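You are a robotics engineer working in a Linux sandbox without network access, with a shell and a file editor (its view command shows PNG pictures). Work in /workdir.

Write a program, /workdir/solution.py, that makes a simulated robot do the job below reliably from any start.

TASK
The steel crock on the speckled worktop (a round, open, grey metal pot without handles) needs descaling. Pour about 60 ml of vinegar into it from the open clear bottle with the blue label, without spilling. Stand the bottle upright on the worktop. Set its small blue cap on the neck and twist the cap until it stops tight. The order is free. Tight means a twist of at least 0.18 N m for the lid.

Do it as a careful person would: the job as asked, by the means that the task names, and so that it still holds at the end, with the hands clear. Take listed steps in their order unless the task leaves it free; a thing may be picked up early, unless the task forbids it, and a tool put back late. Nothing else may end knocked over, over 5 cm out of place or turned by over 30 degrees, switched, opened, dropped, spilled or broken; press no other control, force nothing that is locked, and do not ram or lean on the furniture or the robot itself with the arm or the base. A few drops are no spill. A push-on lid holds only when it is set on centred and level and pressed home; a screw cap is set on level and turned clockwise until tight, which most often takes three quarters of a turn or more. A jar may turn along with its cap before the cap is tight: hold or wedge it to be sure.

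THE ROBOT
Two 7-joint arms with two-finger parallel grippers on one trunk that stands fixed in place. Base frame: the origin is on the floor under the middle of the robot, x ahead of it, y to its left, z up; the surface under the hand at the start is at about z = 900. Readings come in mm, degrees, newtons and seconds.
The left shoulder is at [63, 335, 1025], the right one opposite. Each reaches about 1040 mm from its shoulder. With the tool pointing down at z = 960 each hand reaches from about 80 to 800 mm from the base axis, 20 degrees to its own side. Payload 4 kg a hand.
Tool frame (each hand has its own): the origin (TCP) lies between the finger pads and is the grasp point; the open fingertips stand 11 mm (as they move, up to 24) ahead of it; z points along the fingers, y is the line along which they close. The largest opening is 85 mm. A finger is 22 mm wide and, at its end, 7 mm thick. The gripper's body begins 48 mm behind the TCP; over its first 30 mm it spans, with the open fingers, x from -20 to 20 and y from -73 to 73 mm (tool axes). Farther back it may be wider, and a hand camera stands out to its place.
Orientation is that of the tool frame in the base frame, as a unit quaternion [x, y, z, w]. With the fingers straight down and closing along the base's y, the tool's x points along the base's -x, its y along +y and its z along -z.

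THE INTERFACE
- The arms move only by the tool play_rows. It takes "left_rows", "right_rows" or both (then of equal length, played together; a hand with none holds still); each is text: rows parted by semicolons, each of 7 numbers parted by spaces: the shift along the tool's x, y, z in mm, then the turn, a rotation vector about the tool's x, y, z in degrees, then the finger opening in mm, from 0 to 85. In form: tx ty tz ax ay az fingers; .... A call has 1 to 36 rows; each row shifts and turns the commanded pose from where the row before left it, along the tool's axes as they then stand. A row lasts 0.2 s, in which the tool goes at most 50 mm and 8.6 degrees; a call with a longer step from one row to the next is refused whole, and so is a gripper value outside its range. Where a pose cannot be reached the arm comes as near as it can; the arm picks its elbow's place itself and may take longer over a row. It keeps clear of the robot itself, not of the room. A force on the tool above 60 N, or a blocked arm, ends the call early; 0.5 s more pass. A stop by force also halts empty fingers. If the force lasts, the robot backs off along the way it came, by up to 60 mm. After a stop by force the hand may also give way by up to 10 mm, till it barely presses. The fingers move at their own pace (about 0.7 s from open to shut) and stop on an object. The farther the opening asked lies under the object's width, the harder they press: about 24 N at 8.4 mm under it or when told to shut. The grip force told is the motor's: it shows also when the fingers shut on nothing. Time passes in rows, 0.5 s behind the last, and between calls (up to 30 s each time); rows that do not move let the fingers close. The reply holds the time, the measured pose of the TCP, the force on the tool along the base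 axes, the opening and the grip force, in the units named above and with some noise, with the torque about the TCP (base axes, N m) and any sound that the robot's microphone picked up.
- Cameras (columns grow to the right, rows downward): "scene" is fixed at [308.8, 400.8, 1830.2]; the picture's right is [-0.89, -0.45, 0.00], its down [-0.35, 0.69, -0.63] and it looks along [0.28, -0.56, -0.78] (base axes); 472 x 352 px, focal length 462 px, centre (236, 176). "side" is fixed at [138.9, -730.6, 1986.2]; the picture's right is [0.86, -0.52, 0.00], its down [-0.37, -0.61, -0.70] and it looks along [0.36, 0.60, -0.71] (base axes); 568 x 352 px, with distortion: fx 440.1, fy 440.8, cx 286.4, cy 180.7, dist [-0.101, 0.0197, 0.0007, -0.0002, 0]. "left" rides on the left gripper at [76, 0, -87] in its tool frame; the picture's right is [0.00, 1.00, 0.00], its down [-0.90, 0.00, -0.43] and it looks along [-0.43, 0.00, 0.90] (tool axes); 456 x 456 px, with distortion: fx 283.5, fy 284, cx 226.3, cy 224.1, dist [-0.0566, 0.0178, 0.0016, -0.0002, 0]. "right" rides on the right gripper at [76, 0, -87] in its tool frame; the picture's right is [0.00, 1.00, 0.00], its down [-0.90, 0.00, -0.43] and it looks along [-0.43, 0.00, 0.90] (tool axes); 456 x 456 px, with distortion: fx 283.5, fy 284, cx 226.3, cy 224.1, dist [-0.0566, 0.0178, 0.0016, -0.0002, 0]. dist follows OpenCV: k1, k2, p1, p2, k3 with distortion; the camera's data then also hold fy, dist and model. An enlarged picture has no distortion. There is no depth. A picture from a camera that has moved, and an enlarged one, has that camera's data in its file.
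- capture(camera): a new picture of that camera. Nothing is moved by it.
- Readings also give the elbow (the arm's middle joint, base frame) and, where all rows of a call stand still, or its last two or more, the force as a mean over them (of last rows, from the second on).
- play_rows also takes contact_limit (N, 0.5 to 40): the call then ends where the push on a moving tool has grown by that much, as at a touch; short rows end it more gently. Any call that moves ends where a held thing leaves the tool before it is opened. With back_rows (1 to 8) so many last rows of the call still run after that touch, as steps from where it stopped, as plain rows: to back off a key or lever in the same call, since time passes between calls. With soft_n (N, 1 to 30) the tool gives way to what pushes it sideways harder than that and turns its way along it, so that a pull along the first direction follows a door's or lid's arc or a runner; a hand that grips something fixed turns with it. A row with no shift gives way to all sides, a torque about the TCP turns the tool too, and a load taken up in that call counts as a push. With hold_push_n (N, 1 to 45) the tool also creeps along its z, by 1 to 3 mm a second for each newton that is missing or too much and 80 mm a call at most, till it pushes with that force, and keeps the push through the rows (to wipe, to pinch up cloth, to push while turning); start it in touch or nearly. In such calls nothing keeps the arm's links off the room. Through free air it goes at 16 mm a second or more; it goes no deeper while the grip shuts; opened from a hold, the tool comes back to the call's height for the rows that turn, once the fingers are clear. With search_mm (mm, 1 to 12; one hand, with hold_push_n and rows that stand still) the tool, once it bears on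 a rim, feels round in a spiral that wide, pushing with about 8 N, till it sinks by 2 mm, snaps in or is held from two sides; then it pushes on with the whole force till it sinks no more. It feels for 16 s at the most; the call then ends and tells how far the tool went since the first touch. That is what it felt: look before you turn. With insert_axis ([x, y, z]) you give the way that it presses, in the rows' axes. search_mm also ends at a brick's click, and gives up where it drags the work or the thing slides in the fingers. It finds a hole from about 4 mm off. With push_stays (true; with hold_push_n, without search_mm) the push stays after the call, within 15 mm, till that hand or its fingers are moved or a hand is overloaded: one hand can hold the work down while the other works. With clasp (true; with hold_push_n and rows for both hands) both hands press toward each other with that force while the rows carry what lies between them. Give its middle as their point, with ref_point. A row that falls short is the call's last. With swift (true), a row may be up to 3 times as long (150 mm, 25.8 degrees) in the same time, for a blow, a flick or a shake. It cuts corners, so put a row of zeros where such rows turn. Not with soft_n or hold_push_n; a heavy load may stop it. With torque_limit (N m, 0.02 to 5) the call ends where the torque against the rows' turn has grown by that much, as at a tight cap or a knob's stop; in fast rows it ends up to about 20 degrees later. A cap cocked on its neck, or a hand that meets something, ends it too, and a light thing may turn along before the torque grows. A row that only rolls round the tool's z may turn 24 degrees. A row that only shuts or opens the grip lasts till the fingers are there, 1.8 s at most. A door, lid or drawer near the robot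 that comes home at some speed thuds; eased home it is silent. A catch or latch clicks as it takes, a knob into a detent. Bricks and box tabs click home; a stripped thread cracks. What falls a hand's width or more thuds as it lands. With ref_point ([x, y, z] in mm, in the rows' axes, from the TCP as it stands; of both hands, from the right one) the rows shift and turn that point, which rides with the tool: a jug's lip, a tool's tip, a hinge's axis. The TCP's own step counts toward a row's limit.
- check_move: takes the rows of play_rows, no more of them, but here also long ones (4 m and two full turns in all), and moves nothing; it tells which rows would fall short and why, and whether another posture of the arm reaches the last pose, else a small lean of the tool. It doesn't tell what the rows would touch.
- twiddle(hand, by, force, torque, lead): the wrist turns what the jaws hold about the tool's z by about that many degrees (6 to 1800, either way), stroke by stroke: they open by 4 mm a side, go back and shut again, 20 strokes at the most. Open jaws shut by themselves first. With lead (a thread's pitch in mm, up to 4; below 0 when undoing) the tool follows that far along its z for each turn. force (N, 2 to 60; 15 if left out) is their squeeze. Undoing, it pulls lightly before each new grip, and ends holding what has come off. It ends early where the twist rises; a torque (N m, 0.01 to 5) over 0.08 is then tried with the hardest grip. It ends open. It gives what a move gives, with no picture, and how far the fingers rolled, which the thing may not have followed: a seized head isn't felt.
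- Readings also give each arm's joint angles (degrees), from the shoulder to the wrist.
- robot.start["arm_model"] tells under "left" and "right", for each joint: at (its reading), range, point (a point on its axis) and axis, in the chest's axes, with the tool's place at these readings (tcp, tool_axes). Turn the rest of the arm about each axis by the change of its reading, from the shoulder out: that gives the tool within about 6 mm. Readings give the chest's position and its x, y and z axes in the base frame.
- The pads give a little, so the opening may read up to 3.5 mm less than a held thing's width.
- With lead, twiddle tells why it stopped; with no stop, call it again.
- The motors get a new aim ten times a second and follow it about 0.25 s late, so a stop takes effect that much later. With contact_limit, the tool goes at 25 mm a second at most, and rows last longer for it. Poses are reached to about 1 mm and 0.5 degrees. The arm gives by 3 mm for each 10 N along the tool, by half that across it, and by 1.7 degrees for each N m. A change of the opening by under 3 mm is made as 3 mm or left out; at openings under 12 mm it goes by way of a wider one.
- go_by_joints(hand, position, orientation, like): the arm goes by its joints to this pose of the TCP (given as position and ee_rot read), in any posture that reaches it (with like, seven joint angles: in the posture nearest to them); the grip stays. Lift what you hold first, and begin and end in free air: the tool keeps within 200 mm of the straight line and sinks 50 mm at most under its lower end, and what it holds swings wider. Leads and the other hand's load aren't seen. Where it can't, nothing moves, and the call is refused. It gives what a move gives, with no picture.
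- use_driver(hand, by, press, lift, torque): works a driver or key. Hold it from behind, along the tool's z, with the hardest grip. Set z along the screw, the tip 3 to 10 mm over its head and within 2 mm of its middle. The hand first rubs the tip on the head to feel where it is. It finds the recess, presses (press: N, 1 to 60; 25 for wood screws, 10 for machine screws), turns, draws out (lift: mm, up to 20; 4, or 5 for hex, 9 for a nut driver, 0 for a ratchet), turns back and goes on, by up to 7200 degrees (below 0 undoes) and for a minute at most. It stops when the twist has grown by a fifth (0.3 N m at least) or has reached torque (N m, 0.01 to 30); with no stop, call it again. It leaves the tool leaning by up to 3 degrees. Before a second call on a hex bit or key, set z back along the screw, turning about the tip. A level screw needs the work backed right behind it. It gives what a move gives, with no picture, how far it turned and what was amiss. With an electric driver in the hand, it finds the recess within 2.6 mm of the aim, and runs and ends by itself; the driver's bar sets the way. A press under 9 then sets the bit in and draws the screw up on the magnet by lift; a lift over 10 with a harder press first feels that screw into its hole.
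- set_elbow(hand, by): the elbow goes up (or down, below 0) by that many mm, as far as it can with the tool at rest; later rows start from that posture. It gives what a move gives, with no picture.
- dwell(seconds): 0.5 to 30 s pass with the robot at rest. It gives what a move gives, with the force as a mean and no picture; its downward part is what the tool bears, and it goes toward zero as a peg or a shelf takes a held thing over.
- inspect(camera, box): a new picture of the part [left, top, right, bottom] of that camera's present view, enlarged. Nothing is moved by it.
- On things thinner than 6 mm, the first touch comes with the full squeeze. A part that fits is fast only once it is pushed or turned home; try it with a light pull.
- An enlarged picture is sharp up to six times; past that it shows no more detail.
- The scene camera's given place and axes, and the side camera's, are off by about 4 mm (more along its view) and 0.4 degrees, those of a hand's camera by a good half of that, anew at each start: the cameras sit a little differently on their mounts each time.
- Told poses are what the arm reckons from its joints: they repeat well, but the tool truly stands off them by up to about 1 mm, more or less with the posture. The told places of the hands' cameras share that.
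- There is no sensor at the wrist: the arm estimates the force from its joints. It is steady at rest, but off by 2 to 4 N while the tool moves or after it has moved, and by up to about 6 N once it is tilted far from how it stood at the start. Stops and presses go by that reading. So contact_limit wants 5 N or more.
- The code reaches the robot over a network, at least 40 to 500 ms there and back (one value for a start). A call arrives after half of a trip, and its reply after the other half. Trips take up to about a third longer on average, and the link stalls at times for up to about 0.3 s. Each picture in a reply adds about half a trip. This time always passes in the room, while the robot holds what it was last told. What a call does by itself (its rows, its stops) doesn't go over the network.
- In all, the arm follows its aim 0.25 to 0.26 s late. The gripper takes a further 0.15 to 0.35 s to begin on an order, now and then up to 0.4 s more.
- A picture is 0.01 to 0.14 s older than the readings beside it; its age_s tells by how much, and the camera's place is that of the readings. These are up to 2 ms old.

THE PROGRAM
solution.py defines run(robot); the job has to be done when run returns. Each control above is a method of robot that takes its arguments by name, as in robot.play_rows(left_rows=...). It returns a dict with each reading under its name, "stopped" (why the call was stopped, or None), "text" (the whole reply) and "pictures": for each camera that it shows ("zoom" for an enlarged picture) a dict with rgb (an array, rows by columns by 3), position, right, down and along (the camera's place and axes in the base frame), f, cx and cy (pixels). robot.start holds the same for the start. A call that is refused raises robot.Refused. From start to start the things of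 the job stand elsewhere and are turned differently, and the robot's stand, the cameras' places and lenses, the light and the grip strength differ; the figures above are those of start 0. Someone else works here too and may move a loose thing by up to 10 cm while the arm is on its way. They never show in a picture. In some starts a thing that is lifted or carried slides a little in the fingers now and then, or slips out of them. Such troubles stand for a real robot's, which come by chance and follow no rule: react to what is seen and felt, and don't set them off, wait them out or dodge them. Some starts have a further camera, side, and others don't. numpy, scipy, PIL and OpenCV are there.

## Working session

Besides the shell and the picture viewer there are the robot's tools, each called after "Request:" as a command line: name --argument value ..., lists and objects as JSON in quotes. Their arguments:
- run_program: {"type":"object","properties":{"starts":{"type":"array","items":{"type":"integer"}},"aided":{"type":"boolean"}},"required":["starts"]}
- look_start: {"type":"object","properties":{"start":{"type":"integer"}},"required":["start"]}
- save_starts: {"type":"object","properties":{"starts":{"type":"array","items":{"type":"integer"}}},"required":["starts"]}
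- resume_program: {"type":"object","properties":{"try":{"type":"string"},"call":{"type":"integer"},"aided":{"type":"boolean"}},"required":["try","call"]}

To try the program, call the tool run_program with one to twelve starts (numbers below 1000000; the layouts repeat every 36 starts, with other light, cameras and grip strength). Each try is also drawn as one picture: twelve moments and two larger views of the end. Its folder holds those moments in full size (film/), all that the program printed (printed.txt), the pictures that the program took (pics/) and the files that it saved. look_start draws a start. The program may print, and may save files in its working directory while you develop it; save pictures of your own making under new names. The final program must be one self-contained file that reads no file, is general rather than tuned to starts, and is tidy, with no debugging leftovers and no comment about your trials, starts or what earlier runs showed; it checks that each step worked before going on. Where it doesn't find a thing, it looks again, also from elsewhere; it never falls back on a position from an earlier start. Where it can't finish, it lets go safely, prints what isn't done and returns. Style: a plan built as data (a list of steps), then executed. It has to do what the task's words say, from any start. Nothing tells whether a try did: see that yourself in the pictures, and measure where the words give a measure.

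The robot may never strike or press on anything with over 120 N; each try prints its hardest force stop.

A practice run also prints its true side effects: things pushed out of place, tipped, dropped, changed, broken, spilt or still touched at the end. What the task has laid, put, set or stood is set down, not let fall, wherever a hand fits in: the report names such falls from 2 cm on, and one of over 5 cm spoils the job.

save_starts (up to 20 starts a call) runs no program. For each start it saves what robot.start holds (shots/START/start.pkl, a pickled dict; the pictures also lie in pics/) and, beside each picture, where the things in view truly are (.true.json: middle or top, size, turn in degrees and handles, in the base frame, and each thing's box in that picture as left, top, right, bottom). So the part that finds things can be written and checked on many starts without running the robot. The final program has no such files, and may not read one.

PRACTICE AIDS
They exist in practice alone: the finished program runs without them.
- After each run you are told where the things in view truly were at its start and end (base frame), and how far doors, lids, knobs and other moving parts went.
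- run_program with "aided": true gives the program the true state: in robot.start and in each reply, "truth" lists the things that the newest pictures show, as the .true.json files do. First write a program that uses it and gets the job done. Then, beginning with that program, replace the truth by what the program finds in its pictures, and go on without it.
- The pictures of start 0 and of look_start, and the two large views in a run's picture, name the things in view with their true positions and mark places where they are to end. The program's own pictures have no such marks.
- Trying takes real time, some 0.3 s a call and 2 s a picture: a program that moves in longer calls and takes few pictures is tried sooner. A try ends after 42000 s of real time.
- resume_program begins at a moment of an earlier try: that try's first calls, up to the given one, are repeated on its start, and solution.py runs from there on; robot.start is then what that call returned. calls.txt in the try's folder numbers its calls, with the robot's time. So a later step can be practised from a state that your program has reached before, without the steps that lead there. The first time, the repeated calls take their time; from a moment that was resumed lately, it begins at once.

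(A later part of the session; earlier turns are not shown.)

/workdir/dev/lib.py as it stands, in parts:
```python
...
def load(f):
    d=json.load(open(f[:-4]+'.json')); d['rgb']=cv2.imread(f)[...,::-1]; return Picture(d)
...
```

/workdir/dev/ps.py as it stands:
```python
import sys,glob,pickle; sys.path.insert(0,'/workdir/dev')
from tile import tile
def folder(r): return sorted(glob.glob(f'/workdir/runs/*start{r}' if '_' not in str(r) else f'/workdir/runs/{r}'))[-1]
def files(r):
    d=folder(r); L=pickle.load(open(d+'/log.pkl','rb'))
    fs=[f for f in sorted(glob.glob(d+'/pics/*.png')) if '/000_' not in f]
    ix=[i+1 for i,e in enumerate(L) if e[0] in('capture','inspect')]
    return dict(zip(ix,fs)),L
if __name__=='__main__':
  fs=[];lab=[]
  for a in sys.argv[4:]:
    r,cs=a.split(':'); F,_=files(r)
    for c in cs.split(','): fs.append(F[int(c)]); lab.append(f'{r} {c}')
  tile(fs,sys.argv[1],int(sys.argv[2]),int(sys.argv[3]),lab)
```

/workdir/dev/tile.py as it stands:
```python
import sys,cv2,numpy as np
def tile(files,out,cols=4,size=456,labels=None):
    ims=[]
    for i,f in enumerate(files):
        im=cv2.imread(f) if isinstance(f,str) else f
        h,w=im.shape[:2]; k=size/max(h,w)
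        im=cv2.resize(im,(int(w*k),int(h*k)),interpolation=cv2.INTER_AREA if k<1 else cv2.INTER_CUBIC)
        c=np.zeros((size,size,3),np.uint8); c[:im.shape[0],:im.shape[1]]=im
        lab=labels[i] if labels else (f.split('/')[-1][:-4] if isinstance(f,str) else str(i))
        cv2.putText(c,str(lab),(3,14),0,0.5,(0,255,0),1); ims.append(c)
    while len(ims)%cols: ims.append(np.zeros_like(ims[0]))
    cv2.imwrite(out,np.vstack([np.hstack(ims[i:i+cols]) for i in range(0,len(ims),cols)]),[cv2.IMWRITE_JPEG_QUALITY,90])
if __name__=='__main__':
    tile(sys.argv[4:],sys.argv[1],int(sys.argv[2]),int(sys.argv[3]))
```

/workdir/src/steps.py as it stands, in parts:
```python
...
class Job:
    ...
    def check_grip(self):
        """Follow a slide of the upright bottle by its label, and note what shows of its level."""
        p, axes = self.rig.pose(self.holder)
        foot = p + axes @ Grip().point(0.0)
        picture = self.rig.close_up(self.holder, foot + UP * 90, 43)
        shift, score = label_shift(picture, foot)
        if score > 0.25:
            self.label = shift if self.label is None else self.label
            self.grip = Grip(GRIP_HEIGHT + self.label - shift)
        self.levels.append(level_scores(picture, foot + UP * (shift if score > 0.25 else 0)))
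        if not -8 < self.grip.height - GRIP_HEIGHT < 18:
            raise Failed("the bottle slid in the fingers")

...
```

Request:
run_program --starts '[2472,2510,2548,2587,2593,2630,2668,2713,2756,2801,2840,2879]' --aided true

```text
start 2472: the program ran to its end; ended at 355 s after 147 calls; force stops 0; side effects: none; picture: runs/018_start2472/film.png
truly, at the start (base frame, mm): condiment bottle middle [583.0, -507.0, 993.0], turned -85.0 degrees; steel crock middle [745.0, -305.0, 962.0], turned 97.0 degrees; right kitchen unit worktop top [630.0, -518.0, 900.0], turned -90.0 degrees; mug middle [473.0, -606.0, 944.0], turned 79.0 degrees
truly, at the end (base frame, mm): condiment bottle middle [499.0, -29.0, 993.0], turned -54.0 degrees; steel crock middle [745.0, -305.0, 962.0], turned 97.0 degrees; right kitchen unit worktop top [630.0, -518.0, 900.0], turned -90.0 degrees; lid middle [499.0, -29.0, 1080.0], turned 29.0 degrees; dishwasher program dial middle [333.0, -105.0, 777.0], turned to 0.0 degrees (shut 0.0, open 240.0); spice jar middle [730.0, 250.0, 1554.0], turned -101.0 degrees; spice jar middle [750.0, 200.0, 1554.0], turned -96.0 degrees; preserving jar middle [740.0, 140.0, 1577.0], turned -86.0 degrees; tumbler middle [730.0, -15.0, 1558.0], turned 112.0 degrees; preserving jar middle [770.0, 370.0, 1560.0], turned -99.0 degrees
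truly, parts that move: dishwasher program dial turns from 0 (shut) to 240 (open) degrees: 0 at the start, 0 to 0 on the way, 0 at the end; tap spout turns from 0 (shut) to 60 (open) degrees: 0 at the start, 0 to 0 on the way, 0 at the end
stand the bottle on the worktop: play_rows was refused: the controller broke the call off; the robot may have moved
Done.

start 2510: the simulator could not run this start; take another

start 2548: the program ran to its end; ended at 807 s after 300 calls; force stops 0; side effects: none; picture: runs/018_start2548/film.png
truly, at the start (base frame, mm): condiment bottle middle [640.0, -27.0, 993.0], turned -69.0 degrees; steel crock middle [861.0, 195.0, 962.0], turned -15.0 degrees; right kitchen unit worktop top [680.0, -468.0, 900.0], turned -90.0 degrees
truly, at the end (base frame, mm): condiment bottle middle [829.0, 32.0, 993.0], turned -54.0 degrees; steel crock middle [861.0, 195.0, 962.0], turned -15.0 degrees; right kitchen unit worktop top [680.0, -468.0, 900.0], turned -90.0 degrees; lid middle [680.0, 70.0, 909.0], turned -90.0 degrees; tumbler middle [780.0, -53.0, 1558.0], turned 172.0 degrees; tumbler middle [780.0, 35.0, 1558.0], turned 112.0 degrees; tumbler middle [780.0, -141.0, 1558.0], turned 11.0 degrees
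truly, parts that move: tap spout turns from 0 (shut) to 60 (open) degrees: 0 at the start, 0 to 0 on the way, 0 at the end
pour 60 ml into the crock: too little has left the bottle
pour 60 ml into the crock: too little has left the bottle
pour 60 ml into the crock: too little has left the bottle
pour 60 ml into the crock: too little has left the bottle
pour 60 ml into the crock: too little has left the bottle
Not done: pour 60 ml into the crock; stand the bottle on the worktop; steady the bottle; take the cap; set the cap on the neck; twist the cap tight; let go

start 2587: the simulator could not run this start; take another

start 2593: the program ran to its end; ended at 284 s after 128 calls; force stops 0; side effects: none; picture: runs/018_start2593/film.png
truly, at the start (base frame, mm): condiment bottle middle [318.0, -163.0, 993.0], turned 171.0 degrees; steel crock middle [744.0, -206.0, 962.0], turned 109.0 degrees; right kitchen unit worktop top [580.0, -518.0, 900.0], turned -90.0 degrees; lid middle [580.0, 20.0, 909.0], turned -90.0 degrees; tumbler middle [680.0, -15.0, 1558.0], turned 112.0 degrees
truly, at the end (base frame, mm): condiment bottle middle [462.0, -277.0, 993.0], turned -157.0 degrees; steel crock middle [744.0, -206.0, 962.0], turned 109.0 degrees; right kitchen unit worktop top [580.0, -518.0, 900.0], turned -90.0 degrees; lid middle [462.0, -277.0, 1080.0], turned -30.0 degrees; mug middle [423.0, -516.0, 944.0], turned 79.0 degrees; wine glass middle [680.0, -270.0, 1600.0], turned -14.0 degrees; wine glass middle [680.0, -355.0, 1600.0], turned 57.0 degrees; tumbler middle [680.0, -15.0, 1558.0], turned 112.0 degrees
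truly, parts that move: top kitchen unit pan drawer slides from 0 (shut) to 475 (open) mm: 0 at the start, 0 to 0 on the way, 0 at the end
Done.

start 2630: the program ran to its end; ended at 235 s after 121 calls; force stops 0; side effects: none; picture: runs/018_start2630/film.png
truly, at the start (base frame, mm): condiment bottle middle [405.0, 34.0, 993.0], turned 174.0 degrees; steel crock middle [722.0, -141.0, 962.0], turned 163.0 degrees; right kitchen unit worktop top [580.0, -518.0, 900.0], turned -90.0 degrees; lid middle [580.0, 20.0, 909.0], turned -90.0 degrees
truly, at the end (base frame, mm): condiment bottle middle [460.0, -178.0, 993.0], turned 177.0 degrees; steel crock middle [722.0, -141.0, 962.0], turned 163.0 degrees; right kitchen unit worktop top [580.0, -518.0, 900.0], turned -90.0 degrees; lid middle [460.0, -178.0, 1080.0], turned -34.0 degrees; tumbler middle [680.0, -191.0, 1558.0], turned 11.0 degrees; wine glass middle [680.0, -270.0, 1600.0], turned -14.0 degrees; mug middle [423.0, -484.0, 944.0], turned 79.0 degrees; wine glass middle [680.0, -355.0, 1600.0], turned 57.0 degrees
Done.

start 2668: the simulator could not run this start; take another

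start 2713: the program ran to its end; ended at 432 s after 193 calls; force stops 0; side effects: none; picture: runs/018_start2713/film.png
truly, at the start (base frame, mm): condiment bottle middle [652.0, -198.0, 993.0], turned 42.0 degrees; steel crock middle [815.0, 116.0, 962.0], turned 68.0 degrees; right kitchen unit worktop top [630.0, -568.0, 900.0], turned -90.0 degrees; mug middle [473.0, -311.0, 944.0], turned 79.0 degrees; lid middle [630.0, -30.0, 909.0], turned -90.0 degrees
truly, at the end (base frame, mm): condiment bottle middle [437.0, -180.0, 993.0], turned -3.0 degrees; steel crock middle [815.0, 116.0, 962.0], turned 68.0 degrees; right kitchen unit worktop top [630.0, -568.0, 900.0], turned -90.0 degrees; lid middle [437.0, -180.0, 1080.0], turned -12.0 degrees; mug middle [473.0, -311.0, 944.0], turned 79.0 degrees; tumbler middle [730.0, -241.0, 1558.0], turned 11.0 degrees; tumbler middle [730.0, -153.0, 1558.0], turned 172.0 degrees
pour 60 ml into the crock: too little has left the bottle
take the bottle: the bottle slid in the fingers
find the things: the bottle slipped out of the fingers
Done.

start 2756: the program ran to its end; ended at 271 s after 129 calls; force stops 0; side effects: none; picture: runs/018_start2756/film.png
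truly, at the start (base frame, mm): condiment bottle middle [538.0, -76.0, 993.0], turned -63.0 degrees; steel crock middle [832.0, -157.0, 962.0], turned -133.0 degrees; right kitchen unit worktop top [680.0, -518.0, 900.0], turned -90.0 degrees
truly, at the end (base frame, mm): condiment bottle middle [559.0, 171.0, 993.0], turned -31.0 degrees; steel crock middle [832.0, -157.0, 962.0], turned -133.0 degrees; right kitchen unit worktop top [680.0, -518.0, 900.0], turned -90.0 degrees; lid middle [559.0, 171.0, 1080.0], turned -1.0 degrees; spice jar middle [780.0, 250.0, 1554.0], turned -101.0 degrees; spice jar middle [800.0, 200.0, 1554.0], turned -96.0 degrees; dishwasher program dial middle [383.0, -105.0, 777.0], turned to 0.0 degrees (shut 0.0, open 240.0); preserving jar middle [790.0, 140.0, 1577.0], turned -86.0 degrees
truly, parts that move: dishwasher program dial turns from 0 (shut) to 240 (open) degrees: 0 at the start, 0 to 0 on the way, 0 at the end
Done.

start 2801: the program ran to its end; ended at 258 s after 119 calls; force stops 0; side effects: none; picture: runs/018_start2801/film.png
truly, at the start (base frame, mm): condiment bottle middle [391.0, 56.0, 993.0], turned -92.0 degrees; steel crock middle [798.0, 21.0, 962.0], turned 111.0 degrees; right kitchen unit worktop top [630.0, -518.0, 900.0], turned -90.0 degrees; mug middle [376.0, -413.0, 944.0], turned 79.0 degrees
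truly, at the end (base frame, mm): condiment bottle middle [514.0, 219.0, 993.0], turned -122.0 degrees; steel crock middle [798.0, 21.0, 962.0], turned 111.0 degrees; right kitchen unit worktop top [630.0, -518.0, 900.0], turned -90.0 degrees; lid middle [514.0, 219.0, 1080.0], turned -2.0 degrees; preserving jar middle [740.0, 140.0, 1577.0], turned -86.0 degrees; dishwasher program dial middle [333.0, -105.0, 777.0], turned to 0.0 degrees (shut 0.0, open 240.0); tap spout middle [792.0, 549.0, 1172.0], turned to 0.0 degrees (shut 0.0, open 60.0)
truly, parts that move: tap spout turns from 0 (shut) to 60 (open) degrees: 0 at the start, 0 to 0 on the way, 0 at the end; dishwasher program dial turns from 0 (shut) to 240 (open) degrees: 0 at the start, 0 to 0 on the way, 0 at the end; tap lever turns from 0 (shut) to 40 (open) degrees: 0 at the start, 0 to 0 on the way, 0 at the end
Done.

start 2840: the program ran to its end; ended at 320 s after 155 calls; force stops 0; side effects: none; picture: runs/018_start2840/film.png
truly, at the start (base frame, mm): condiment bottle middle [744.0, -260.0, 993.0], turned -3.0 degrees; steel crock middle [749.0, 10.0, 962.0], turned 105.0 degrees; right kitchen unit worktop top [630.0, -518.0, 900.0], turned -90.0 degrees; mug middle [473.0, -521.0, 944.0], turned 79.0 degrees; lid middle [630.0, 20.0, 909.0], turned -90.0 degrees
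truly, at the end (base frame, mm): condiment bottle middle [461.0, -31.0, 993.0], turned 88.0 degrees; steel crock middle [749.0, 10.0, 962.0], turned 105.0 degrees; lid middle [461.0, -31.0, 1081.0], turned 0.0 degrees; dishwasher program dial middle [333.0, -105.0, 777.0], turned to 0.0 degrees (shut 0.0, open 240.0); mug middle [473.0, -521.0, 944.0], turned 79.0 degrees
truly, parts that move: dishwasher program dial turns from 0 (shut) to 240 (open) degrees: 0 at the start, 0 to 0 on the way, 0 at the end; tap spout turns from 0 (shut) to 60 (open) degrees: 0 at the start, 0 to 0 on the way, 0 at the end
Done.

start 2879: the program ran to its end; ended at 268 s after 125 calls; force stops 0; side effects: none; picture: runs/018_start2879/film.png
truly, at the start (base frame, mm): condiment bottle middle [398.0, 60.0, 993.0], turned 26.0 degrees; steel crock middle [854.0, 33.0, 962.0], turned 177.0 degrees; right kitchen unit worktop top [630.0, -568.0, 900.0], turned -90.0 degrees; mug middle [473.0, -387.0, 944.0], turned 79.0 degrees
truly, at the end (base frame, mm): condiment bottle middle [517.0, -132.0, 993.0], turned 87.0 degrees; steel crock middle [854.0, 33.0, 962.0], turned 177.0 degrees; right kitchen unit worktop top [630.0, -568.0, 900.0], turned -90.0 degrees; lid middle [517.0, -132.0, 1080.0], turned -35.0 degrees; mug middle [473.0, -387.0, 944.0], turned 79.0 degrees
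Done.
```

```bash
cd /workdir; for r in 2472 2510 2548 2587 2593 2630 2668 2713 2756 2801 2840 2879; do echo == $r; ls runs/018_start$r 2>/dev/null | tr '\n' ' '; echo; grep -E "level_scores|volume|FAILED|REFUSED|^[0-9]+ end" runs/018_start$r/diag.txt 2>/dev/null| cut -c1-110 | sed 's/level_scores/L/; s/volume/V/' | head -24 | tr '\n' ';'; echo; done
```

```text
== 2472
calls.txt diag.txt film film.png log.pkl pics printed.txt solution.py 
48 L 45.5 0.57;50 L 46.0 0.38;53 L 43.5 0.18;53 V 70 0.33;62 L 102.5 0.25;62 V 180 0.25;64 L 103.0 0.17;64 REFUSED 0 play_rows was refused: the controller broke the call off; the robot may have moved;64 FAILED play_rows was refused: the controller broke the call off; the robot may have moved;80 L 74.0 0.06;82 L 74.5 0.02;84 L 74.0 0.03;146 end {'bottle': (array([499., -29., 900.]), 0), 'crock': (array([ 745., -305.,  900.]), 0), 'cap': (array([;
== 2510
diag.txt pics printed.txt solution.py 
32 REFUSED [ -9.2  42.8 -66.1  73.6  56.5 -10.3  74.2] go_by_joints was refused: it found no way there; nothin;33 REFUSED [ -8.9  54.8 -69.8  91.6  45.7 -56.1  55.6] go_by_joints was refused: it found no way there; nothin;43 L 36.5 0.25;45 L 39.0 0.61;52 L 38.0 0.33;52 V 56 0.38;61 L 65.0 0.13;61 V 108 0.13;63 L 65.0 0.13;
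== 2548
calls.txt diag.txt film film.png log.pkl pics printed.txt solution.py 
42 L 41.5 0.66;44 L 41.5 0.55;49 L 43.0 0.83;49 V 63 0.65;58 L 107.5 0.41;58 V 190 0.41;61 L 108.0 0.43;70 L 109.0 0.45;70 V 192 0.45;73 L 107.5 0.47;82 L 108.5 0.44;82 V 192 0.44;82 FAILED too little has left the bottle;97 L 105.0 0.30;99 L 103.0 0.35;102 L 104.5 0.36;111 L 104.5 0.42;111 V 184 0.42;114 L 104.0 0.39;123 L 104.0 0.44;123 V 183 0.44;126 L 103.5 0.37;135 L 104.5 0.31;135 V 184 0.31;
== 2587
diag.txt pics printed.txt solution.py 
39 L 41.0 1.18;41 L 41.0 1.19;44 L 42.0 1.35;44 V 62 1.23;53 L 95.5 0.03;53 V 166 0.03;55 L 106.0 0.03;
== 2593
calls.txt diag.txt film film.png log.pkl pics printed.txt solution.py 
39 L 41.0 0.73;41 L 41.0 0.80;46 L 41.0 0.84;46 V 61 0.79;55 L 43.5 0.12;55 V 66 0.12;60 L 44.0 0.14;128 end {'bottle': (array([ 462., -277.,  900.]), 0), 'crock': (array([ 744., -206.,  900.]), 0), 'cap': (arra;
== 2630
calls.txt diag.txt film film.png log.pkl pics printed.txt solution.py 
37 L 44.5 0.81;39 L 45.0 0.92;44 L 45.0 0.75;44 V 69 0.81;53 L 43.5 0.09;53 V 66 0.09;58 L 43.5 0.08;121 end {'bottle': (array([ 460., -178.,  900.]), 0), 'crock': (array([ 722., -141.,  900.]), 0), 'cap': (arra;
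== 2668
diag.txt pics printed.txt solution.py 
41 L 42.0 1.04;43 L 42.5 1.29;48 L 42.5 1.71;48 V 64 1.33;57 L 46.0 0.16;57 V 71 0.16;59 L 46.0 0.16;
== 2713
calls.txt diag.txt film film.png log.pkl pics printed.txt solution.py 
40 L 42.5 1.34;42 L 42.5 1.17;47 L 43.5 1.01;47 V 65 1.14;56 L 31.5 0.42;56 V 42 0.42;59 L 31.5 0.35;68 L 31.5 0.37;68 V 42 0.37;71 L 31.5 0.39;80 L 31.5 0.35;80 V 42 0.35;80 FAILED too little has left the bottle;95 L 79.0 0.23;97 L 31.5 0.20;97 FAILED the bottle slid in the fingers;98 FAILED the bottle slipped out of the fingers;110 L 79.0 0.35;112 L 78.5 0.34;115 L 78.0 0.33;124 L 78.5 0.22;124 V 134 0.22;126 L 78.5 0.20;193 end {'bottle': (array([ 437., -180.,  900.]), 0), 'crock': (array([815., 116., 900.]), 0), 'cap': (array([;
== 2756
calls.txt diag.txt film film.png log.pkl pics printed.txt solution.py 
46 L 43.5 0.80;48 L 42.5 0.80;53 L 43.5 0.96;53 V 66 0.84;62 L 33.0 0.21;62 V 45 0.21;64 L 33.0 0.23;129 end {'bottle': (array([559., 171., 900.]), 0), 'crock': (array([ 832., -157.,  900.]), 0), 'cap': (array([;
== 2801
calls.txt diag.txt film film.png log.pkl pics printed.txt solution.py 
38 L 41.5 0.52;40 L 41.5 0.57;45 L 42.0 0.47;45 V 62 0.51;54 L 65.0 0.12;54 V 108 0.12;56 L 65.0 0.11;119 end {'bottle': (array([514., 219., 900.]), 0), 'crock': (array([798.,  21., 900.]), 0), 'cap': (array([ 51;
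== 2840
calls.txt diag.txt film film.png log.pkl pics printed.txt solution.py 
44 L 40.5 0.60;46 L 40.0 0.58;50 L 40.0 0.64;50 V 59 0.60;59 L 99.5 0.27;59 V 174 0.27;62 L 99.5 0.16;72 L 100.0 0.27;72 V 175 0.27;75 L 99.5 0.23;85 L 99.5 0.14;85 V 174 0.14;87 L 99.5 0.16;155 end {'bottle': (array([461., -31., 900.]), 0), 'crock': (array([749.,  10., 900.]), 0), 'cap': (array([ 46;
== 2879
calls.txt diag.txt film film.png log.pkl pics printed.txt solution.py 
31 REFUSED [  1.5  42.4 -48.8  72.2  48.1 -21.   62.3] go_by_joints was refused: it found no way there; nothin;42 L 40.5 1.30;44 L 40.5 1.30;51 L 41.0 1.25;51 V 60 1.26;60 L 109.5 0.14;60 V 193 0.14;62 L 47.5 0.13;124 end {'bottle': (array([ 517., -132.,  900.]), 0), 'crock': (array([854.,  33., 900.]), 0), 'cap': (array([;
```

```bash
cd /workdir; for r in 2472 2510 2548 2587 2593 2630 2668 2713 2756 2801 2840 2879; do echo -n "$r: "; grep -E "^[0-9]+ ==|^[0-9]+ end" runs/018_start$r/diag.txt | sed -E 's/^([0-9]+) == ([a-z]+) .* t ([0-9.]+) real ([0-9]+)/\2@\1:\3\/\4/; s/.*end.*real/end/' | tr '\n' ' ' | cut -c1-400; echo; stat -c '   %y' runs/018_start$r/solution.py runs/018_start$r/diag.txt | cut -c1-22 | tr '\n' ' '; echo; done; python - <<'E'
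import pickle
for r in (2630,2472):
    L=pickle.load(open(f'/workdir/runs/018_start{r}/log.pkl','rb')); t=0; out=[]
    for i,(n,k,rep,dt) in enumerate(L):
        t1=rep.get('t',t); out.append(f"{i+1}{n[0]}:{t1-t:.1f}/{dt:.0f}"); t=t1
    print(r,' '.join(out))
E
```

```text
2472: find@0:0.0/0 take@34:60.9/210 pour@50:99.3/301 stand@62:136.7/3884 find@64:136.7/5555 take@70:177.0/7096 pour@82:196.1/8402 stand@82:196.1/8402 steady@87:216.2/9748 take@92:225.4/10391 set@105:251.5/12200 twist@111:276.6/13937 let@138:332.7/15588 end 15918 

   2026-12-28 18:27:32    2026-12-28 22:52:51 
2510: find@0:0.0/0 take@27:39.4/153 pour@45:79.0/261 stand@61:120.2/3673 

   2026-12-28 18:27:29    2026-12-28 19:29:31 
2548: find@0:0.0/0 take@29:46.1/174 pour@44:79.3/265 find@82:194.0/10433 take@87:211.9/11946 pour@99:234.9/13871 find@135:343.9/16646 take@140:361.1/16976 pour@152:383.2/17446 find@188:492.9/19303 take@193:510.0/19606 pour@206:531.8/19974 find@242:640.5/22138 take@247:658.0/22524 pour@259:680.4/23034 end 25623 

   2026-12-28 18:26:12    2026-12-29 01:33:17 
2587: find@0:0.0/0 take@25:42.0/155 pour@41:82.1/268 stand@53:120.4/3852 

   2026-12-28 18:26:02    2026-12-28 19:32:32 
2593: find@0:0.0/0 take@26:44.4/163 pour@41:77.2/263 stand@55:118.7/3714 steady@63:137.4/5608 take@68:146.5/6310 set@84:177.7/8645 twist@90:204.1/10681 let@119:260.1/14483 end 15319 

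   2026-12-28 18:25:58    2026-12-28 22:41:17 
2630: find@0:0.0/0 take@23:36.8/137 pour@39:68.6/222 stand@53:106.3/3662 steady@61:120.4/5221 take@66:128.6/5870 set@81:156.7/7890 twist@87:169.6/8852 let@114:216.9/12301 end 13602 

   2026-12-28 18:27:30    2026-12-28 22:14:13 
2668: find@0:0.0/0 take@28:48.5/170 pour@43:85.7/267 stand@57:126.5/3803 

   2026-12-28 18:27:20    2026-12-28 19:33:05 
2713: find@0:0.0/0 take@28:40.5/147 pour@42:71.3/247 find@80:179.2/10089 take@85:193.6/11334 find@97:212.4/12930 find@98:216.9/13287 take@100:221.6/13684 pour@112:240.9/14808 stand@124:274.9/15779 steady@129:292.9/16116 take@134:301.3/16268 set@154:342.0/17023 twist@160:366.1/17568 let@187:418.2/18542 end 18801 

   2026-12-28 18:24:47    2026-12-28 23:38:08 
2756: find@0:0.0/0 take@32:44.8/168 pour@48:79.0/278 stand@62:117.8/3608 steady@68:137.5/5847 take@73:145.7/6444 set@86:171.7/8320 twist@92:195.8/10091 let@120:246.7/13784 end 14898 

   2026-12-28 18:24:47    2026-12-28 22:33:05 
2801: find@0:0.0/0 take@22:31.5/114 pour@40:71.5/243 stand@54:110.9/3797 steady@59:127.0/5466 take@64:135.3/6153 set@78:162.1/8165 twist@84:186.5/10017 let@111:236.7/13802 end 14815 

   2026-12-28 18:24:45    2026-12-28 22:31:41 
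2840: find@0:0.0/0 take@31:35.8/139 pour@46:65.0/235 stand@85:170.6/9444 steady@90:187.2/10812 take@95:194.6/11387 set@110:222.2/13423 twist@116:245.8/14729 let@144:290.3/15915 end 16391 

   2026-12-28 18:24:39    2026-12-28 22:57:51 
2879: find@0:0.0/0 take@24:39.4/148 pour@44:86.0/273 stand@60:128.5/3662 steady@65:145.4/5569 take@70:153.8/6289 set@84:183.7/8793 twist@90:199.8/10176 let@117:251.7/14282 end 15066 

   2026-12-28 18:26:12    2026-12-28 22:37:19 
2630 1c:0.0/2 2i:0.0/3 3i:0.0/5 4i:0.0/2 5i:0.0/3 6c:0.0/2 7i:0.0/6 8g:8.4/10 9g:2.4/8 10g:2.4/7 11c:0.0/2 12g:3.4/10 13g:2.5/8 14c:0.0/2 15g:3.5/10 16c:0.0/2 17g:2.5/8 18c:0.0/2 19g:3.5/10 20g:2.7/8 21g:2.7/8 22g:2.8/7 23c:0.0/1 24p:4.4/8 25g:2.4/7 26g:3.0/7 27g:2.5/7 28g:2.5/6 29g:2.8/8 30g:2.9/6 31g:2.8/5 32i:0.0/2 33p:1.7/3 34i:0.0/2 35p:3.0/6 36p:2.0/6 37i:0.0/2 38p:1.8/4 39i:0.0/2 40i:0.0/2 41p:3.6/12 42i:0.0/2 43p:3.1/9 44i:0.0/2 45p:4.0/11 46i:0.0/3 47p:3.5/41 48p:6.3/851 49d:8.6/1369 50p:3.2/459 51p:3.8/468 52d:1.6/191 53i:0.0/18 54i:0.0/27 55c:0.0/24 56i:0.0/51 57i:0.0/24 58i:0.0/26 59p:8.0/784 60p:4.9/500 61p:1.2/119 62p:1.4/131 63p:1.5/129 64i:0.0/12 65p:3.1/229 66p:2.2/149 67p:2.1/155 68g:3.4/242 69g:2.8/202 70g:2.9/210 71g:2.9/209 72i:0.0/9 73p:3.0/204 74i:0.0/15 75p:1.4/92 76p:1.9/125 77p:1.4/98 78i:0.0/12 79p:2.0/134 80p:3.4/248 81p:0.9/62 82p:4.4/330 83i:0.0/12 84i:0.0/16 85p:2.0/120 86p:6.5/470 87i:0.0/14 88p:1.4/90 89p:1.0/73 90p:0.8/60 91i:0.0/10 92p:3.9/269 93i:0.0/9 94p:1.4/91 95p:1.0/74 96p:1.7/123 97p:3.8/275 98p:1.2/88 99p:3.9/289 100p:1.7/133 101p:3.8/295 102p:1.8/144 103p:3.7/269 104p:0.8/59 105p:1.9/135 106p:1.8/134 107p:1.2/86 108p:1.4/103 109p:1.8/121 110p:0.9/64 111p:1.3/86 112p:0.8/56 113p:1.7/121 114p:2.6/191 115p:1.4/103 116p:4.7/327 117p:1.4/98 118p:3.6/250 119g:3.9/276 120g:3.2/235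 121i:0.0/11
2472 1c:0.0/6 2i:0.0/3 3i:0.0/3 4i:0.0/6 5i:0.0/3 6i:0.0/4 7c:0.0/3 8i:0.0/3 9i:0.0/6 10i:0.0/5 11g:12.3/11 12g:2.6/9 13c:0.0/2 14i:0.0/6 15i:0.0/4 16g:6.7/12 17g:2.6/7 18c:0.0/5 19i:0.0/7 20i:0.0/3 21g:5.7/7 22g:2.6/8 23c:0.0/2 24i:0.0/7 25g:5.1/6 26c:0.0/2 27g:4.5/10 28g:3.3/8 29g:3.3/9 30g:3.1/7 31g:3.0/7 32g:3.1/7 33g:3.0/6 34c:0.0/3 35p:3.6/5 36g:4.4/9 37g:3.2/8 38g:3.6/8 39g:2.9/6 40g:2.9/5 41g:3.5/8 42g:3.5/6 43i:0.0/3 44p:2.5/5 45i:0.0/2 46p:3.6/6 47p:2.3/5 48i:0.0/3 49p:2.4/5 50i:0.0/3 51i:0.0/4 52p:3.8/10 53i:0.0/3 54p:4.6/12 55i:0.0/3 56p:4.1/66 57p:6.5/873 58d:8.9/1402 59p:3.4/462 60p:4.2/495 61d:1.9/209 62i:0.0/44 63i:0.0/63 64i:0.0/60 65p:23.3/365 66p:5.3/366 67p:5.1/356 68p:1.7/111 69p:1.0/78 70p:3.9/263 71p:1.3/89 72g:1.9/114 73g:3.3/216 74g:2.0/135 75i:0.0/25 76p:2.3/136 77i:0.0/26 78p:3.6/213 79p:2.3/163 80i:0.0/25 81p:2.4/136 82i:0.0/27 83i:0.0/38 84i:0.0/43 85p:13.3/810 86p:5.3/354 87p:1.5/94 88p:1.8/123 89p:1.6/111 90i:0.0/28 91p:3.6/221 92p:2.2/159 93p:2.4/173 94g:3.1/214 95g:2.5/187 96g:2.2/153 97i:0.0/26 98p:3.3/205 99i:0.0/26 100p:2.0/113 101p:2.1/144 102p:2.2/148 103i:0.0/25 104p:2.6/144 105p:3.7/250 106p:2.7/193 107i:0.0/23 108i:0.0/40 109p:3.1/157 110p:19.3/1306 111i:0.0/17 112p:2.7/80 113p:1.2/46 114p:1.2/41 115p:1.2/47 116i:0.0/14 117p:4.7/175 118i:0.0/15 119p:2.0/68 120p:1.4/56 121p:2.1/89 122p:4.9/205 123p:1.5/61 124p:3.9/134 125p:2.0/54 126p:4.8/125 127p:1.5/34 128p:4.0/89 129p:2.0/42 130p:1.7/37 131p:1.4/31 132p:1.5/31 133p:2.1/37 134p:1.2/20 135p:1.5/25 136p:1.0/19 137p:2.0/35 138p:2.6/42 139p:1.6/27 140p:4.9/75 141p:1.8/26 142p:3.6/53 143g:4.0/57 144g:3.5/49 145g:2.7/38 146i:0.0/6
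```

```bash
cd /workdir; python dev/ps.py v/a.png 4 340 2548:49,58 2713:47,56 2840:50,59 2472:53,62 2756:53,62 2630:44,53; cat runs/018_start2510/printed.txt | tail -5; tail -3 runs/018_start2510/diag.txt runs/018_start2587/diag.txt runs/018_start2668/diag.txt | cut -c1-200
```

```text
tail: option used in invalid context -- 3
```

View /workdir/v/a.png

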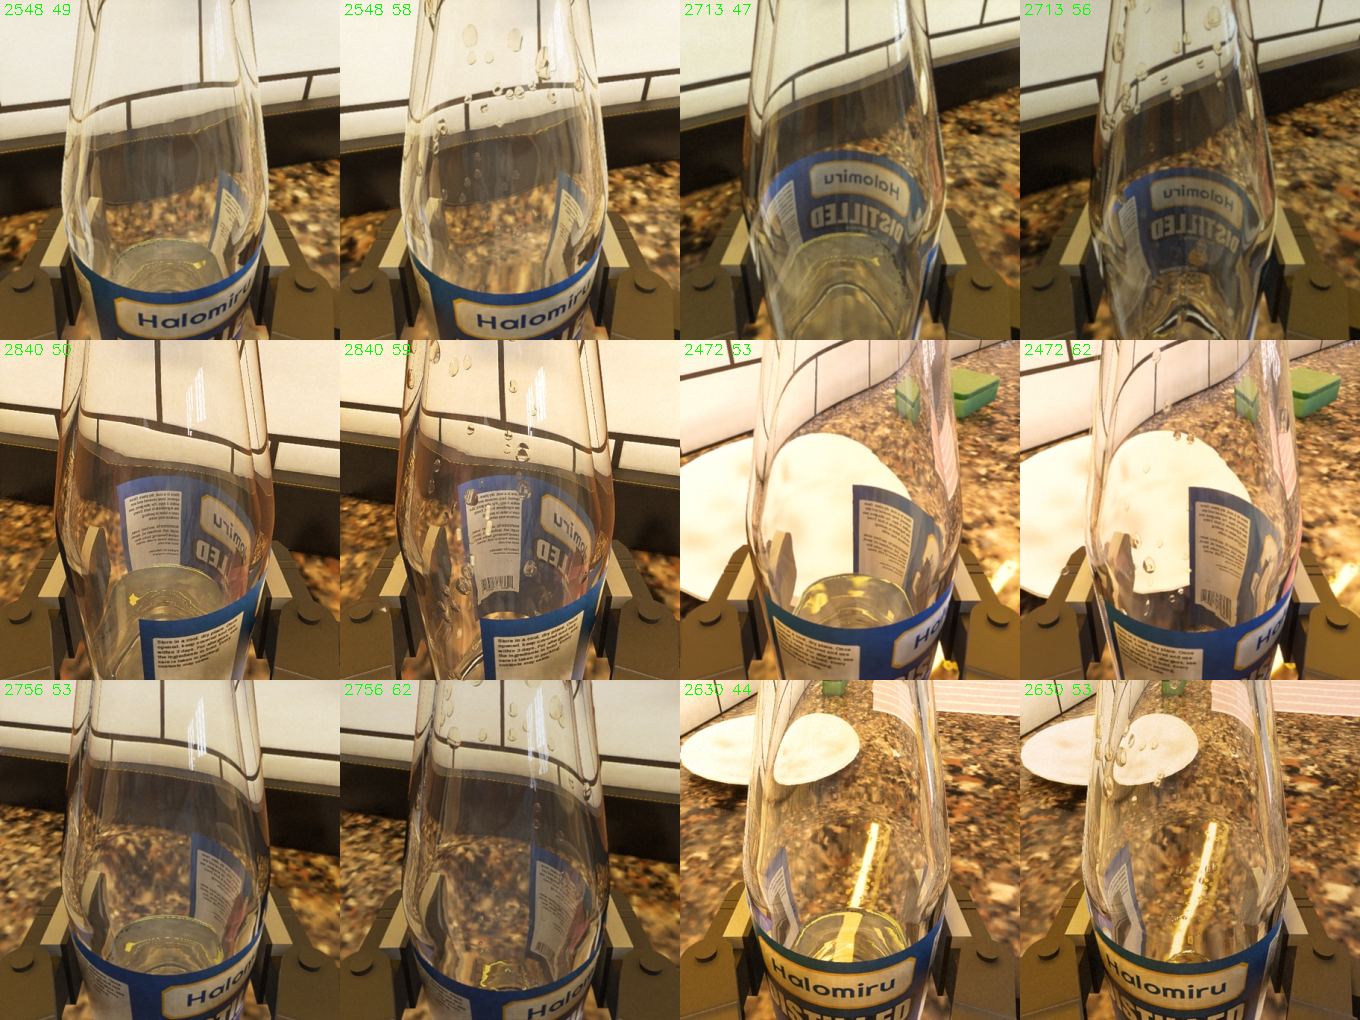

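```bash
cd /workdir
for r in 2472 2510 2548 2587 2593 2630 2668 2713 2756 2801 2840 2879; do echo "== $r"; awk '/== pour/{p=1} p' runs/018_start$r/diag.txt | grep -E "sight .* crock|since touch|cap_in_hand|find_cap_axis|stroke|fit bottle|set_down|NO VIEW|SHORT|TRUE MOVE|yaw" | head -16 | sed -E "s/sight (left|right) crock/C/; s/np.float64//g; s/ w [0-9.]+ F.*//; s/cap_in_hand \[[^]]*\]/hand/; s/  +/ /g" | cut -c1-100 | tr '\n' ';'; echo; done
```

```text
== 2472
51 C True [-1. 2.5];55 C True [-0.5 2. ];68 set_down [ 582. -380. 0.5] -75.0 35.0 tcp [ 582. -380.1 958.6];87 set_down [502. -30. 0.4] -30.0 35.0 tcp [501.8 -30.5 958.9];105 {'yaw': (-90.0), 'pitch': (78.0), 'neck_yaw': (-60.0), 'safe': (1.0571615682879028)};107 hand off [-0.2 0.2 0. ] true off [-1.2 -1.8 1.1];108 fit bottle [0.9 1.4 0. ] 0.64;110 since touch [-0.4, 0.5, 0.0];111 hand off [-0.2 1.2 0. ] true off [-0.4 -0.6 0.7];118 find_cap_axis [0.2 0.4 1. ] [ 0. 0. 174.];122 stroke 119 False;126 stroke 120 False;130 stroke 22 True;134 stroke 4 True;138 stroke 6 True;
== 2510
46 C True [0. 2.5];48 C True [0. 2.5];50 C True [0. 2.5];54 C True [1. 2.];
== 2548
45 C True [-6.5 -7.5];47 C True [-6.5 -7.5];51 C True [-8. -7.5];59 C True [-7. -7.5];63 C True [-8. -7.5];71 C True [-6.5 -7.5];75 C True [-8. -7.5];85 set_down [827.8 34. 0. ] 15.0 35.0 tcp [828.4 33.4 958.6];100 C True [-5.5 -7. ];104 C True [-6. -7.];112 C True [-5.5 -7. ];116 C True [-5.5 -7. ];124 C True [-5.5 -7. ];128 C True [-6. -7.];138 set_down [829.3 34.7 0. ] 15.0 35.0 tcp [828.4 34.5 957.9];153 C True [-5.5 -7. ];
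== 2587
42 C True [-3.5 1.5];46 C True [-3. 1.5];
== 2593
42 C True [-5.5 4.5];44 C True [-5.5 4.5];48 C True [-5.5 5. ];63 set_down [ 462. -280. 0.1] -75.0 35.0 tcp [ 463.2 -279.7 958.1];84 {'yaw': (30.0), 'pitch': (90.0), 'neck_yaw': (0.0), 'safe': (1.2007693963630914)};86 hand off [-2. 0. 0.] true off [-5. 0.9 -0. ];87 fit bottle [ 2.4 -0.2 0. ] 0.74;89 since touch [0.2, -0.4, 0.0];90 hand off [-1.2 0.2 0. ] true off [-4.8 0.3 -0.1];97 find_cap_axis [-1.1 1. 0. ] [ 0. 1. 175.];101 stroke 120 False;106 stroke 120 False;111 stroke 27 True;115 stroke 2 True;119 stroke 4 True;
== 2630
40 C True [-4.5 -0.5];42 C True [-4.5 -0.5];46 C True [-4.5 -0.5];61 set_down [ 462. -180. 0.1] -75.0 35.0 tcp [ 461.4 -180.3 959. ];81 {'yaw': (30.0), 'pitch': (90.0), 'neck_yaw': (0.0), 'safe': (0.3399333093830563)};83 hand off [-0.8 1. 0. ] true off [-4.5 -0. 0.3];84 fit bottle [1.6 0.6 0. ] 0.64;86 since touch [2.4, -1.7, -11.3];87 hand off [-0.8 0.2 0. ] true off [-4.4 -0.8 0.4];93 find_cap_axis [0.5 0. 0. ] [ 0. 0. 175.];97 stroke 120 False;101 stroke 120 False;106 stroke 32 True;110 stroke 2 True;114 stroke 6 True;
== 2668
44 C True [ 3.5 -2.5];46 C True [ 3.5 -2.5];50 C True [ 3.5 -2.5];
== 2713
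43 C True [-3.5 -5.5];45 C True [-3.5 -5.5];49 C True [-3.5 -5.5];57 C True [-3.5 -5.5];61 C True [-3.5 -5. ];69 C True [-3.5 -5.5];73 C True [-3. -6.];83 set_down [747.8 -30.9 0. ] -30.0 35.0 tcp [747.7 -31.2 969.2];113 C True [-3.5 -5. ];117 C True [-3. -4.5];129 set_down [ 437. -180. 0.3] -75.0 35.0 tcp [ 436.6 -179.4 958.4];154 {'yaw': (-120.0), 'pitch': (90.0), 'neck_yaw': (-120.0), 'safe': (1.446751290868687)};156 hand off [-0.5 -0.2 0. ] true off [1.5 1.5 0.2];157 fit bottle [-1.4 -2.4 0. ] 0.83;159 since touch [-0.4, -0.6, -0.1];160 hand off [ 0. -0.2 0. ] true off [2.1 1.9 0.2];
== 2756
49 C True [-7.5 10.5];51 C True [-7.5 11. ];55 C True [-7.5 11. ];68 set_down [557. 170. 0.2] 15.0 35.0 tcp [556.4 171. 967.6];86 {'yaw': (-60.0), 'pitch': (78.0), 'neck_yaw': (-60.0), 'safe': (1.5)};88 hand off [ 0. -0.2 0. ] true off [0.9 0.7 1. ];89 fit bottle [-0.5 -1.4 0. ] 0.67;91 since touch [-1.7, -0.7, 0.1];92 hand off [-0.5 -0.5 0. ] true off [1. 0.6 0.6];99 find_cap_axis [-0.9 2.1 0. ] [ -1. -1. 175.];103 stroke 120 False;107 stroke 120 False;112 stroke 28 True;116 stroke 4 True;120 stroke 8 True;
== 2801
41 C True [ 4.5 -4. ];43 C True [ 4.5 -4. ];47 C True [ 4. -4.5];59 set_down [512. 220. 0.2] 75.0 35.0 tcp [512.6 220.3 960.3];78 {'yaw': (0.0), 'pitch': (78.0), 'neck_yaw': (0.0), 'safe': (0.6698769211158038)};80 hand off [1. 0.8 0. ] true off [ 0.1 -1.1 -0.1];81 fit bottle [0.8 1.3 0. ] 0.50;83 since touch [-0.1, -0.3, -0.2];84 hand off [-0.8 0.5 0. ] true off [-0.7 -0.6 0.6];91 find_cap_axis [-0.5 0.3 0. ] [ -1. 0. 175.];95 stroke 121 False;99 stroke 121 False;103 stroke 18 True;107 stroke 19 True;111 stroke 3 True;
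== 2840
47 C True [-4. 1.5];52 C True [-4. 1.5];60 C True [-4. 1.5];64 C True [-4. 1.5];73 C True [-4. 1.5];77 C True [-4. 1.5];90 set_down [462. -30. 0.3] 75.0 35.0 tcp [461.6 -29.4 958.1];110 {'yaw': (150.0), 'pitch': (102.0), 'neck_yaw': (150.0), 'safe': (1.0438879499173481)};112 hand off [ 0.8 -1. 0. ] true off [ 1.4 0.3 -0.3];113 fit bottle [-1. -0.5 0. ] 0.78;115 since touch [0.0, -0.3, 0.0];116 hand off [ 1. -0.8 0. ] true off [1.4 0.8 0.5];123 find_cap_axis [ 1. -0.6 0. ] [ 0. -1. 175.];127 stroke 120 False;131 stroke 120 False;136 stroke 33 True;
== 2879
45 C True [2. 2.5];47 C True [1.5 3. ];49 C True [1.5 2.5];53 C True [3. 1.5];65 set_down [ 517. -130. 0.2] -15.0 35.0 tcp [ 518.4 -130.2 958.6];84 {'yaw': (0.0), 'pitch': (78.0), 'neck_yaw': (-30.0), 'safe': (1.5)};86 hand off [-1.5 1.5 0. ] true off [2.9 0.2 0.6];87 fit bottle [-0.6 -1.9 0. ] 0.53;89 since touch [-3.6, 3.0, -11.4];90 hand off [-1.2 1. 0. ] true off [3.4 0.3 0.4];96 find_cap_axis [-0.4 -0.4 0. ] [ 0. 0. 175.];100 stroke 120 False;104 stroke 120 False;109 stroke 22 True;113 stroke 10 True;117 stroke 4 True;
```

```bash
cd /workdir; awk '$1>=80 && $1<=112' runs/018_start2713/diag.txt | cut -c1-150; for r in 2472 2510 2548 2587 2593 2630 2668 2713 2756 2801 2840 2879; do echo -n "$r "; grep label_shift runs/018_start$r/diag.txt | head -5 | awk '{printf "%s(%s) ", $3,$4}'; grep __init__ runs/018_start$r/diag.txt | cut -c12-220; done
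```

```text
80 label_shift -11.5 0.62 true [  1.8  -1.1 -11.4]
80 level_scores 31.5 0.35
80 volume 42 0.35
80 FAILED too little has left the bottle
80 == find the things t 179.2 real 10089
82 stop: stopped in row 21 (left hand): the force on the tool changed by as much as was asked; the 
83 set_down [747.8 -30.9   0. ] -30.0 35.0 tcp [747.7 -31.2 969.2]
85 == take the bottle t 193.6 real 11334
85 choose_holder left safe 0.73 -30.0 -30.0 -1.0 35.0
90 guesses bottle ['0.76']
90 sight left bottle True [0.8 1. ]
92 guesses bottle ['0.71']
92 sight left bottle True [-0.8  1.5]
95 label_shift -1.5 0.78 true [ 1.3 -1.2 -0.5]
95 level_scores 79.0 0.23
97 label_shift -20.0 0.64 true [  1.7  -1.3 -19.5]
97 level_scores 31.5 0.20
97 FAILED the bottle slid in the fingers
97 == find the things t 212.4 real 12930
98 FAILED the bottle slipped out of the fingers
98 == find the things t 216.9 real 13287
100 == take the bottle t 221.6 real 13684
100 choose_holder left safe 0.73 -30.0 -30.0 -1.0 35.0
105 guesses bottle ['0.75']
105 sight left bottle True [0.9 1.4]
107 guesses bottle ['0.70']
107 sight left bottle True [0.1 0.9]
110 label_shift -1.5 0.77 true [ 1.1 -0.6 -0.3]
110 level_scores 79.0 0.35
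112 label_shift -1.0 0.77 true [ 1.1 -0.8 -0.4]
112 level_scores 78.5 0.34
112 == pour 60 ml into the crock t 240.9 real 14808
2472 -7.0(0.70) -6.5(0.73) -2.5(0.73) -7.0(0.66) -7.0(0.66)  317.0 273.0 [[790.0, -510.0, 114.0, 95.0], [570.0, -800.0, 107.0, 95.0], [465.0, -795.0, 95.0, 95.0], [465.0, -625.0, 72.0, 95.0], [655.0, -745.0, 72.0, 95.0], [520.0, -670.0, 69.0, 95.0]] true [630.0, -518.0
2510 -1.0(0.50) -1.0(0.51) 0.0(0.68) -1.0(0.66) -1.0(0.64)  277.0 273.0 [[745.0, -520.0, 114.0, 95.0], [510.0, -800.0, 111.0, 95.0], [405.0, -780.0, 87.0, 95.0], [610.0, -760.0, 80.0, 95.0], [370.0, -435.0, 70.0, 95.0]] true [580.0, -518.0, 900.0] [376.0, -413.0, 944.
2548 -1.5(0.49) -2.5(0.52) -2.5(0.54) -3.5(0.49) -2.5(0.54)  382.0 323.0 [[570.0, -780.0, 130.0, 95.0], [845.0, -475.0, 121.0, 95.0], [880.0, -745.0, 70.0, 95.0], [465.0, -700.0, 67.0, 95.0], [520.0, -500.0, 67.0, 95.0], [665.0, -685.0, 64.0, 95.0]] true [680.0, -468.0
2587 -3.5(1.02) -4.0(1.00) -5.0(0.88) -4.5(1.01) -4.5(1.01)  377.0 273.0 [[565.0, -800.0, 106.0, 95.0], [875.0, -565.0, 92.0, 95.0], [795.0, -535.0, 86.0, 95.0], [880.0, -465.0, 85.0, 95.0], [655.0, -755.0, 72.0, 95.0], [520.0, -600.0, 72.0, 95.0], [470.0, -760.0, 69.0
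2593 -1.5(0.49) -2.0(0.45) -1.5(0.42) -2.0(0.38) -2.0(0.39)  277.0 273.0 [[740.0, -510.0, 116.0, 95.0], [505.0, -800.0, 110.0, 95.0], [400.0, -775.0, 84.0, 95.0], [605.0, -755.0, 80.0, 95.0], [425.0, -540.0, 71.0, 95.0]] true [580.0, -518.0, 900.0] [423.0, -516.0, 944.
2630 -2.5(0.83) -3.0(0.85) -5.5(0.88) -4.5(0.84) -4.5(0.84)  277.0 273.0 [[745.0, -510.0, 118.0, 95.0], [505.0, -800.0, 114.0, 95.0], [395.0, -770.0, 82.0, 95.0], [605.0, -750.0, 77.0, 95.0], [425.0, -505.0, 70.0, 95.0]] true [580.0, -518.0, 900.0] [423.0, -484.0, 944.
2668 -1.5(0.83) -1.5(0.81) -1.5(0.72) -9.0(0.80) -9.0(0.77)  327.0 273.0 [[795.0, -530.0, 116.0, 95.0], [530.0, -800.0, 111.0, 95.0], [635.0, -775.0, 89.0, 95.0], [430.0, -765.0, 74.0, 95.0], [495.0, -655.0, 72.0, 95.0]] true [630.0, -518.0, 900.0] [473.0, -603.0, 944.
2713 -3.0(0.89) -3.0(0.83) -3.5(0.93) -11.5(0.72) -11.5(0.68)  332.0 218.0 [[795.0, -580.0, 121.0, 95.0], [630.0, -800.0, 72.0, 95.0], [535.0, -800.0, 72.0, 95.0], [475.0, -335.0, 67.0, 95.0]] true [630.0, -568.0, 900.0] [473.0, -311.0, 944.0]
2756 -3.0(1.01) -3.0(1.05) -6.0(0.82) -14.5(0.65) -14.5(0.65)  372.0 278.0 [[560.0, -800.0, 110.0, 95.0], [845.0, -545.0, 106.0, 95.0], [840.0, -445.0, 77.0, 95.0], [655.0, -750.0, 72.0, 95.0], [515.0, -610.0, 70.0, 95.0], [900.0, -455.0, 70.0, 95.0], [565.0, -650.0, 67.
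2801 -1.0(1.01) -0.5(0.76) 0.0(1.07) -3.0(0.98) -3.0(0.96)  327.0 273.0 [[795.0, -510.0, 115.0, 95.0], [570.0, -800.0, 106.0, 95.0], [465.0, -795.0, 91.0, 95.0], [660.0, -755.0, 75.0, 95.0], [375.0, -435.0, 72.0, 95.0]] true [630.0, -518.0, 900.0] [376.0, -413.0, 944.
2840 0.0(0.64) 0.5(0.59) 1.0(0.64) 1.0(0.61) 1.0(0.60)  317.0 273.0 [[790.0, -505.0, 111.0, 95.0], [585.0, -800.0, 106.0, 95.0], [485.0, -800.0, 100.0, 95.0], [465.0, -540.0, 72.0, 95.0], [825.0, -800.0, 69.0, 95.0], [405.0, -755.0, 64.0, 95.0], [665.0, -740.0, 64
2879 -0.5(0.75) -0.5(0.76) 0.0(0.83) -1.0(0.83) -1.0(0.82)  332.0 228.0 [[795.0, -570.0, 118.0, 95.0], [470.0, -410.0, 72.0, 95.0], [650.0, -800.0, 69.0, 95.0], [535.0, -795.0, 65.0, 95.0]] true [630.0, -568.0, 900.0] [473.0, -387.0, 944.0]
```

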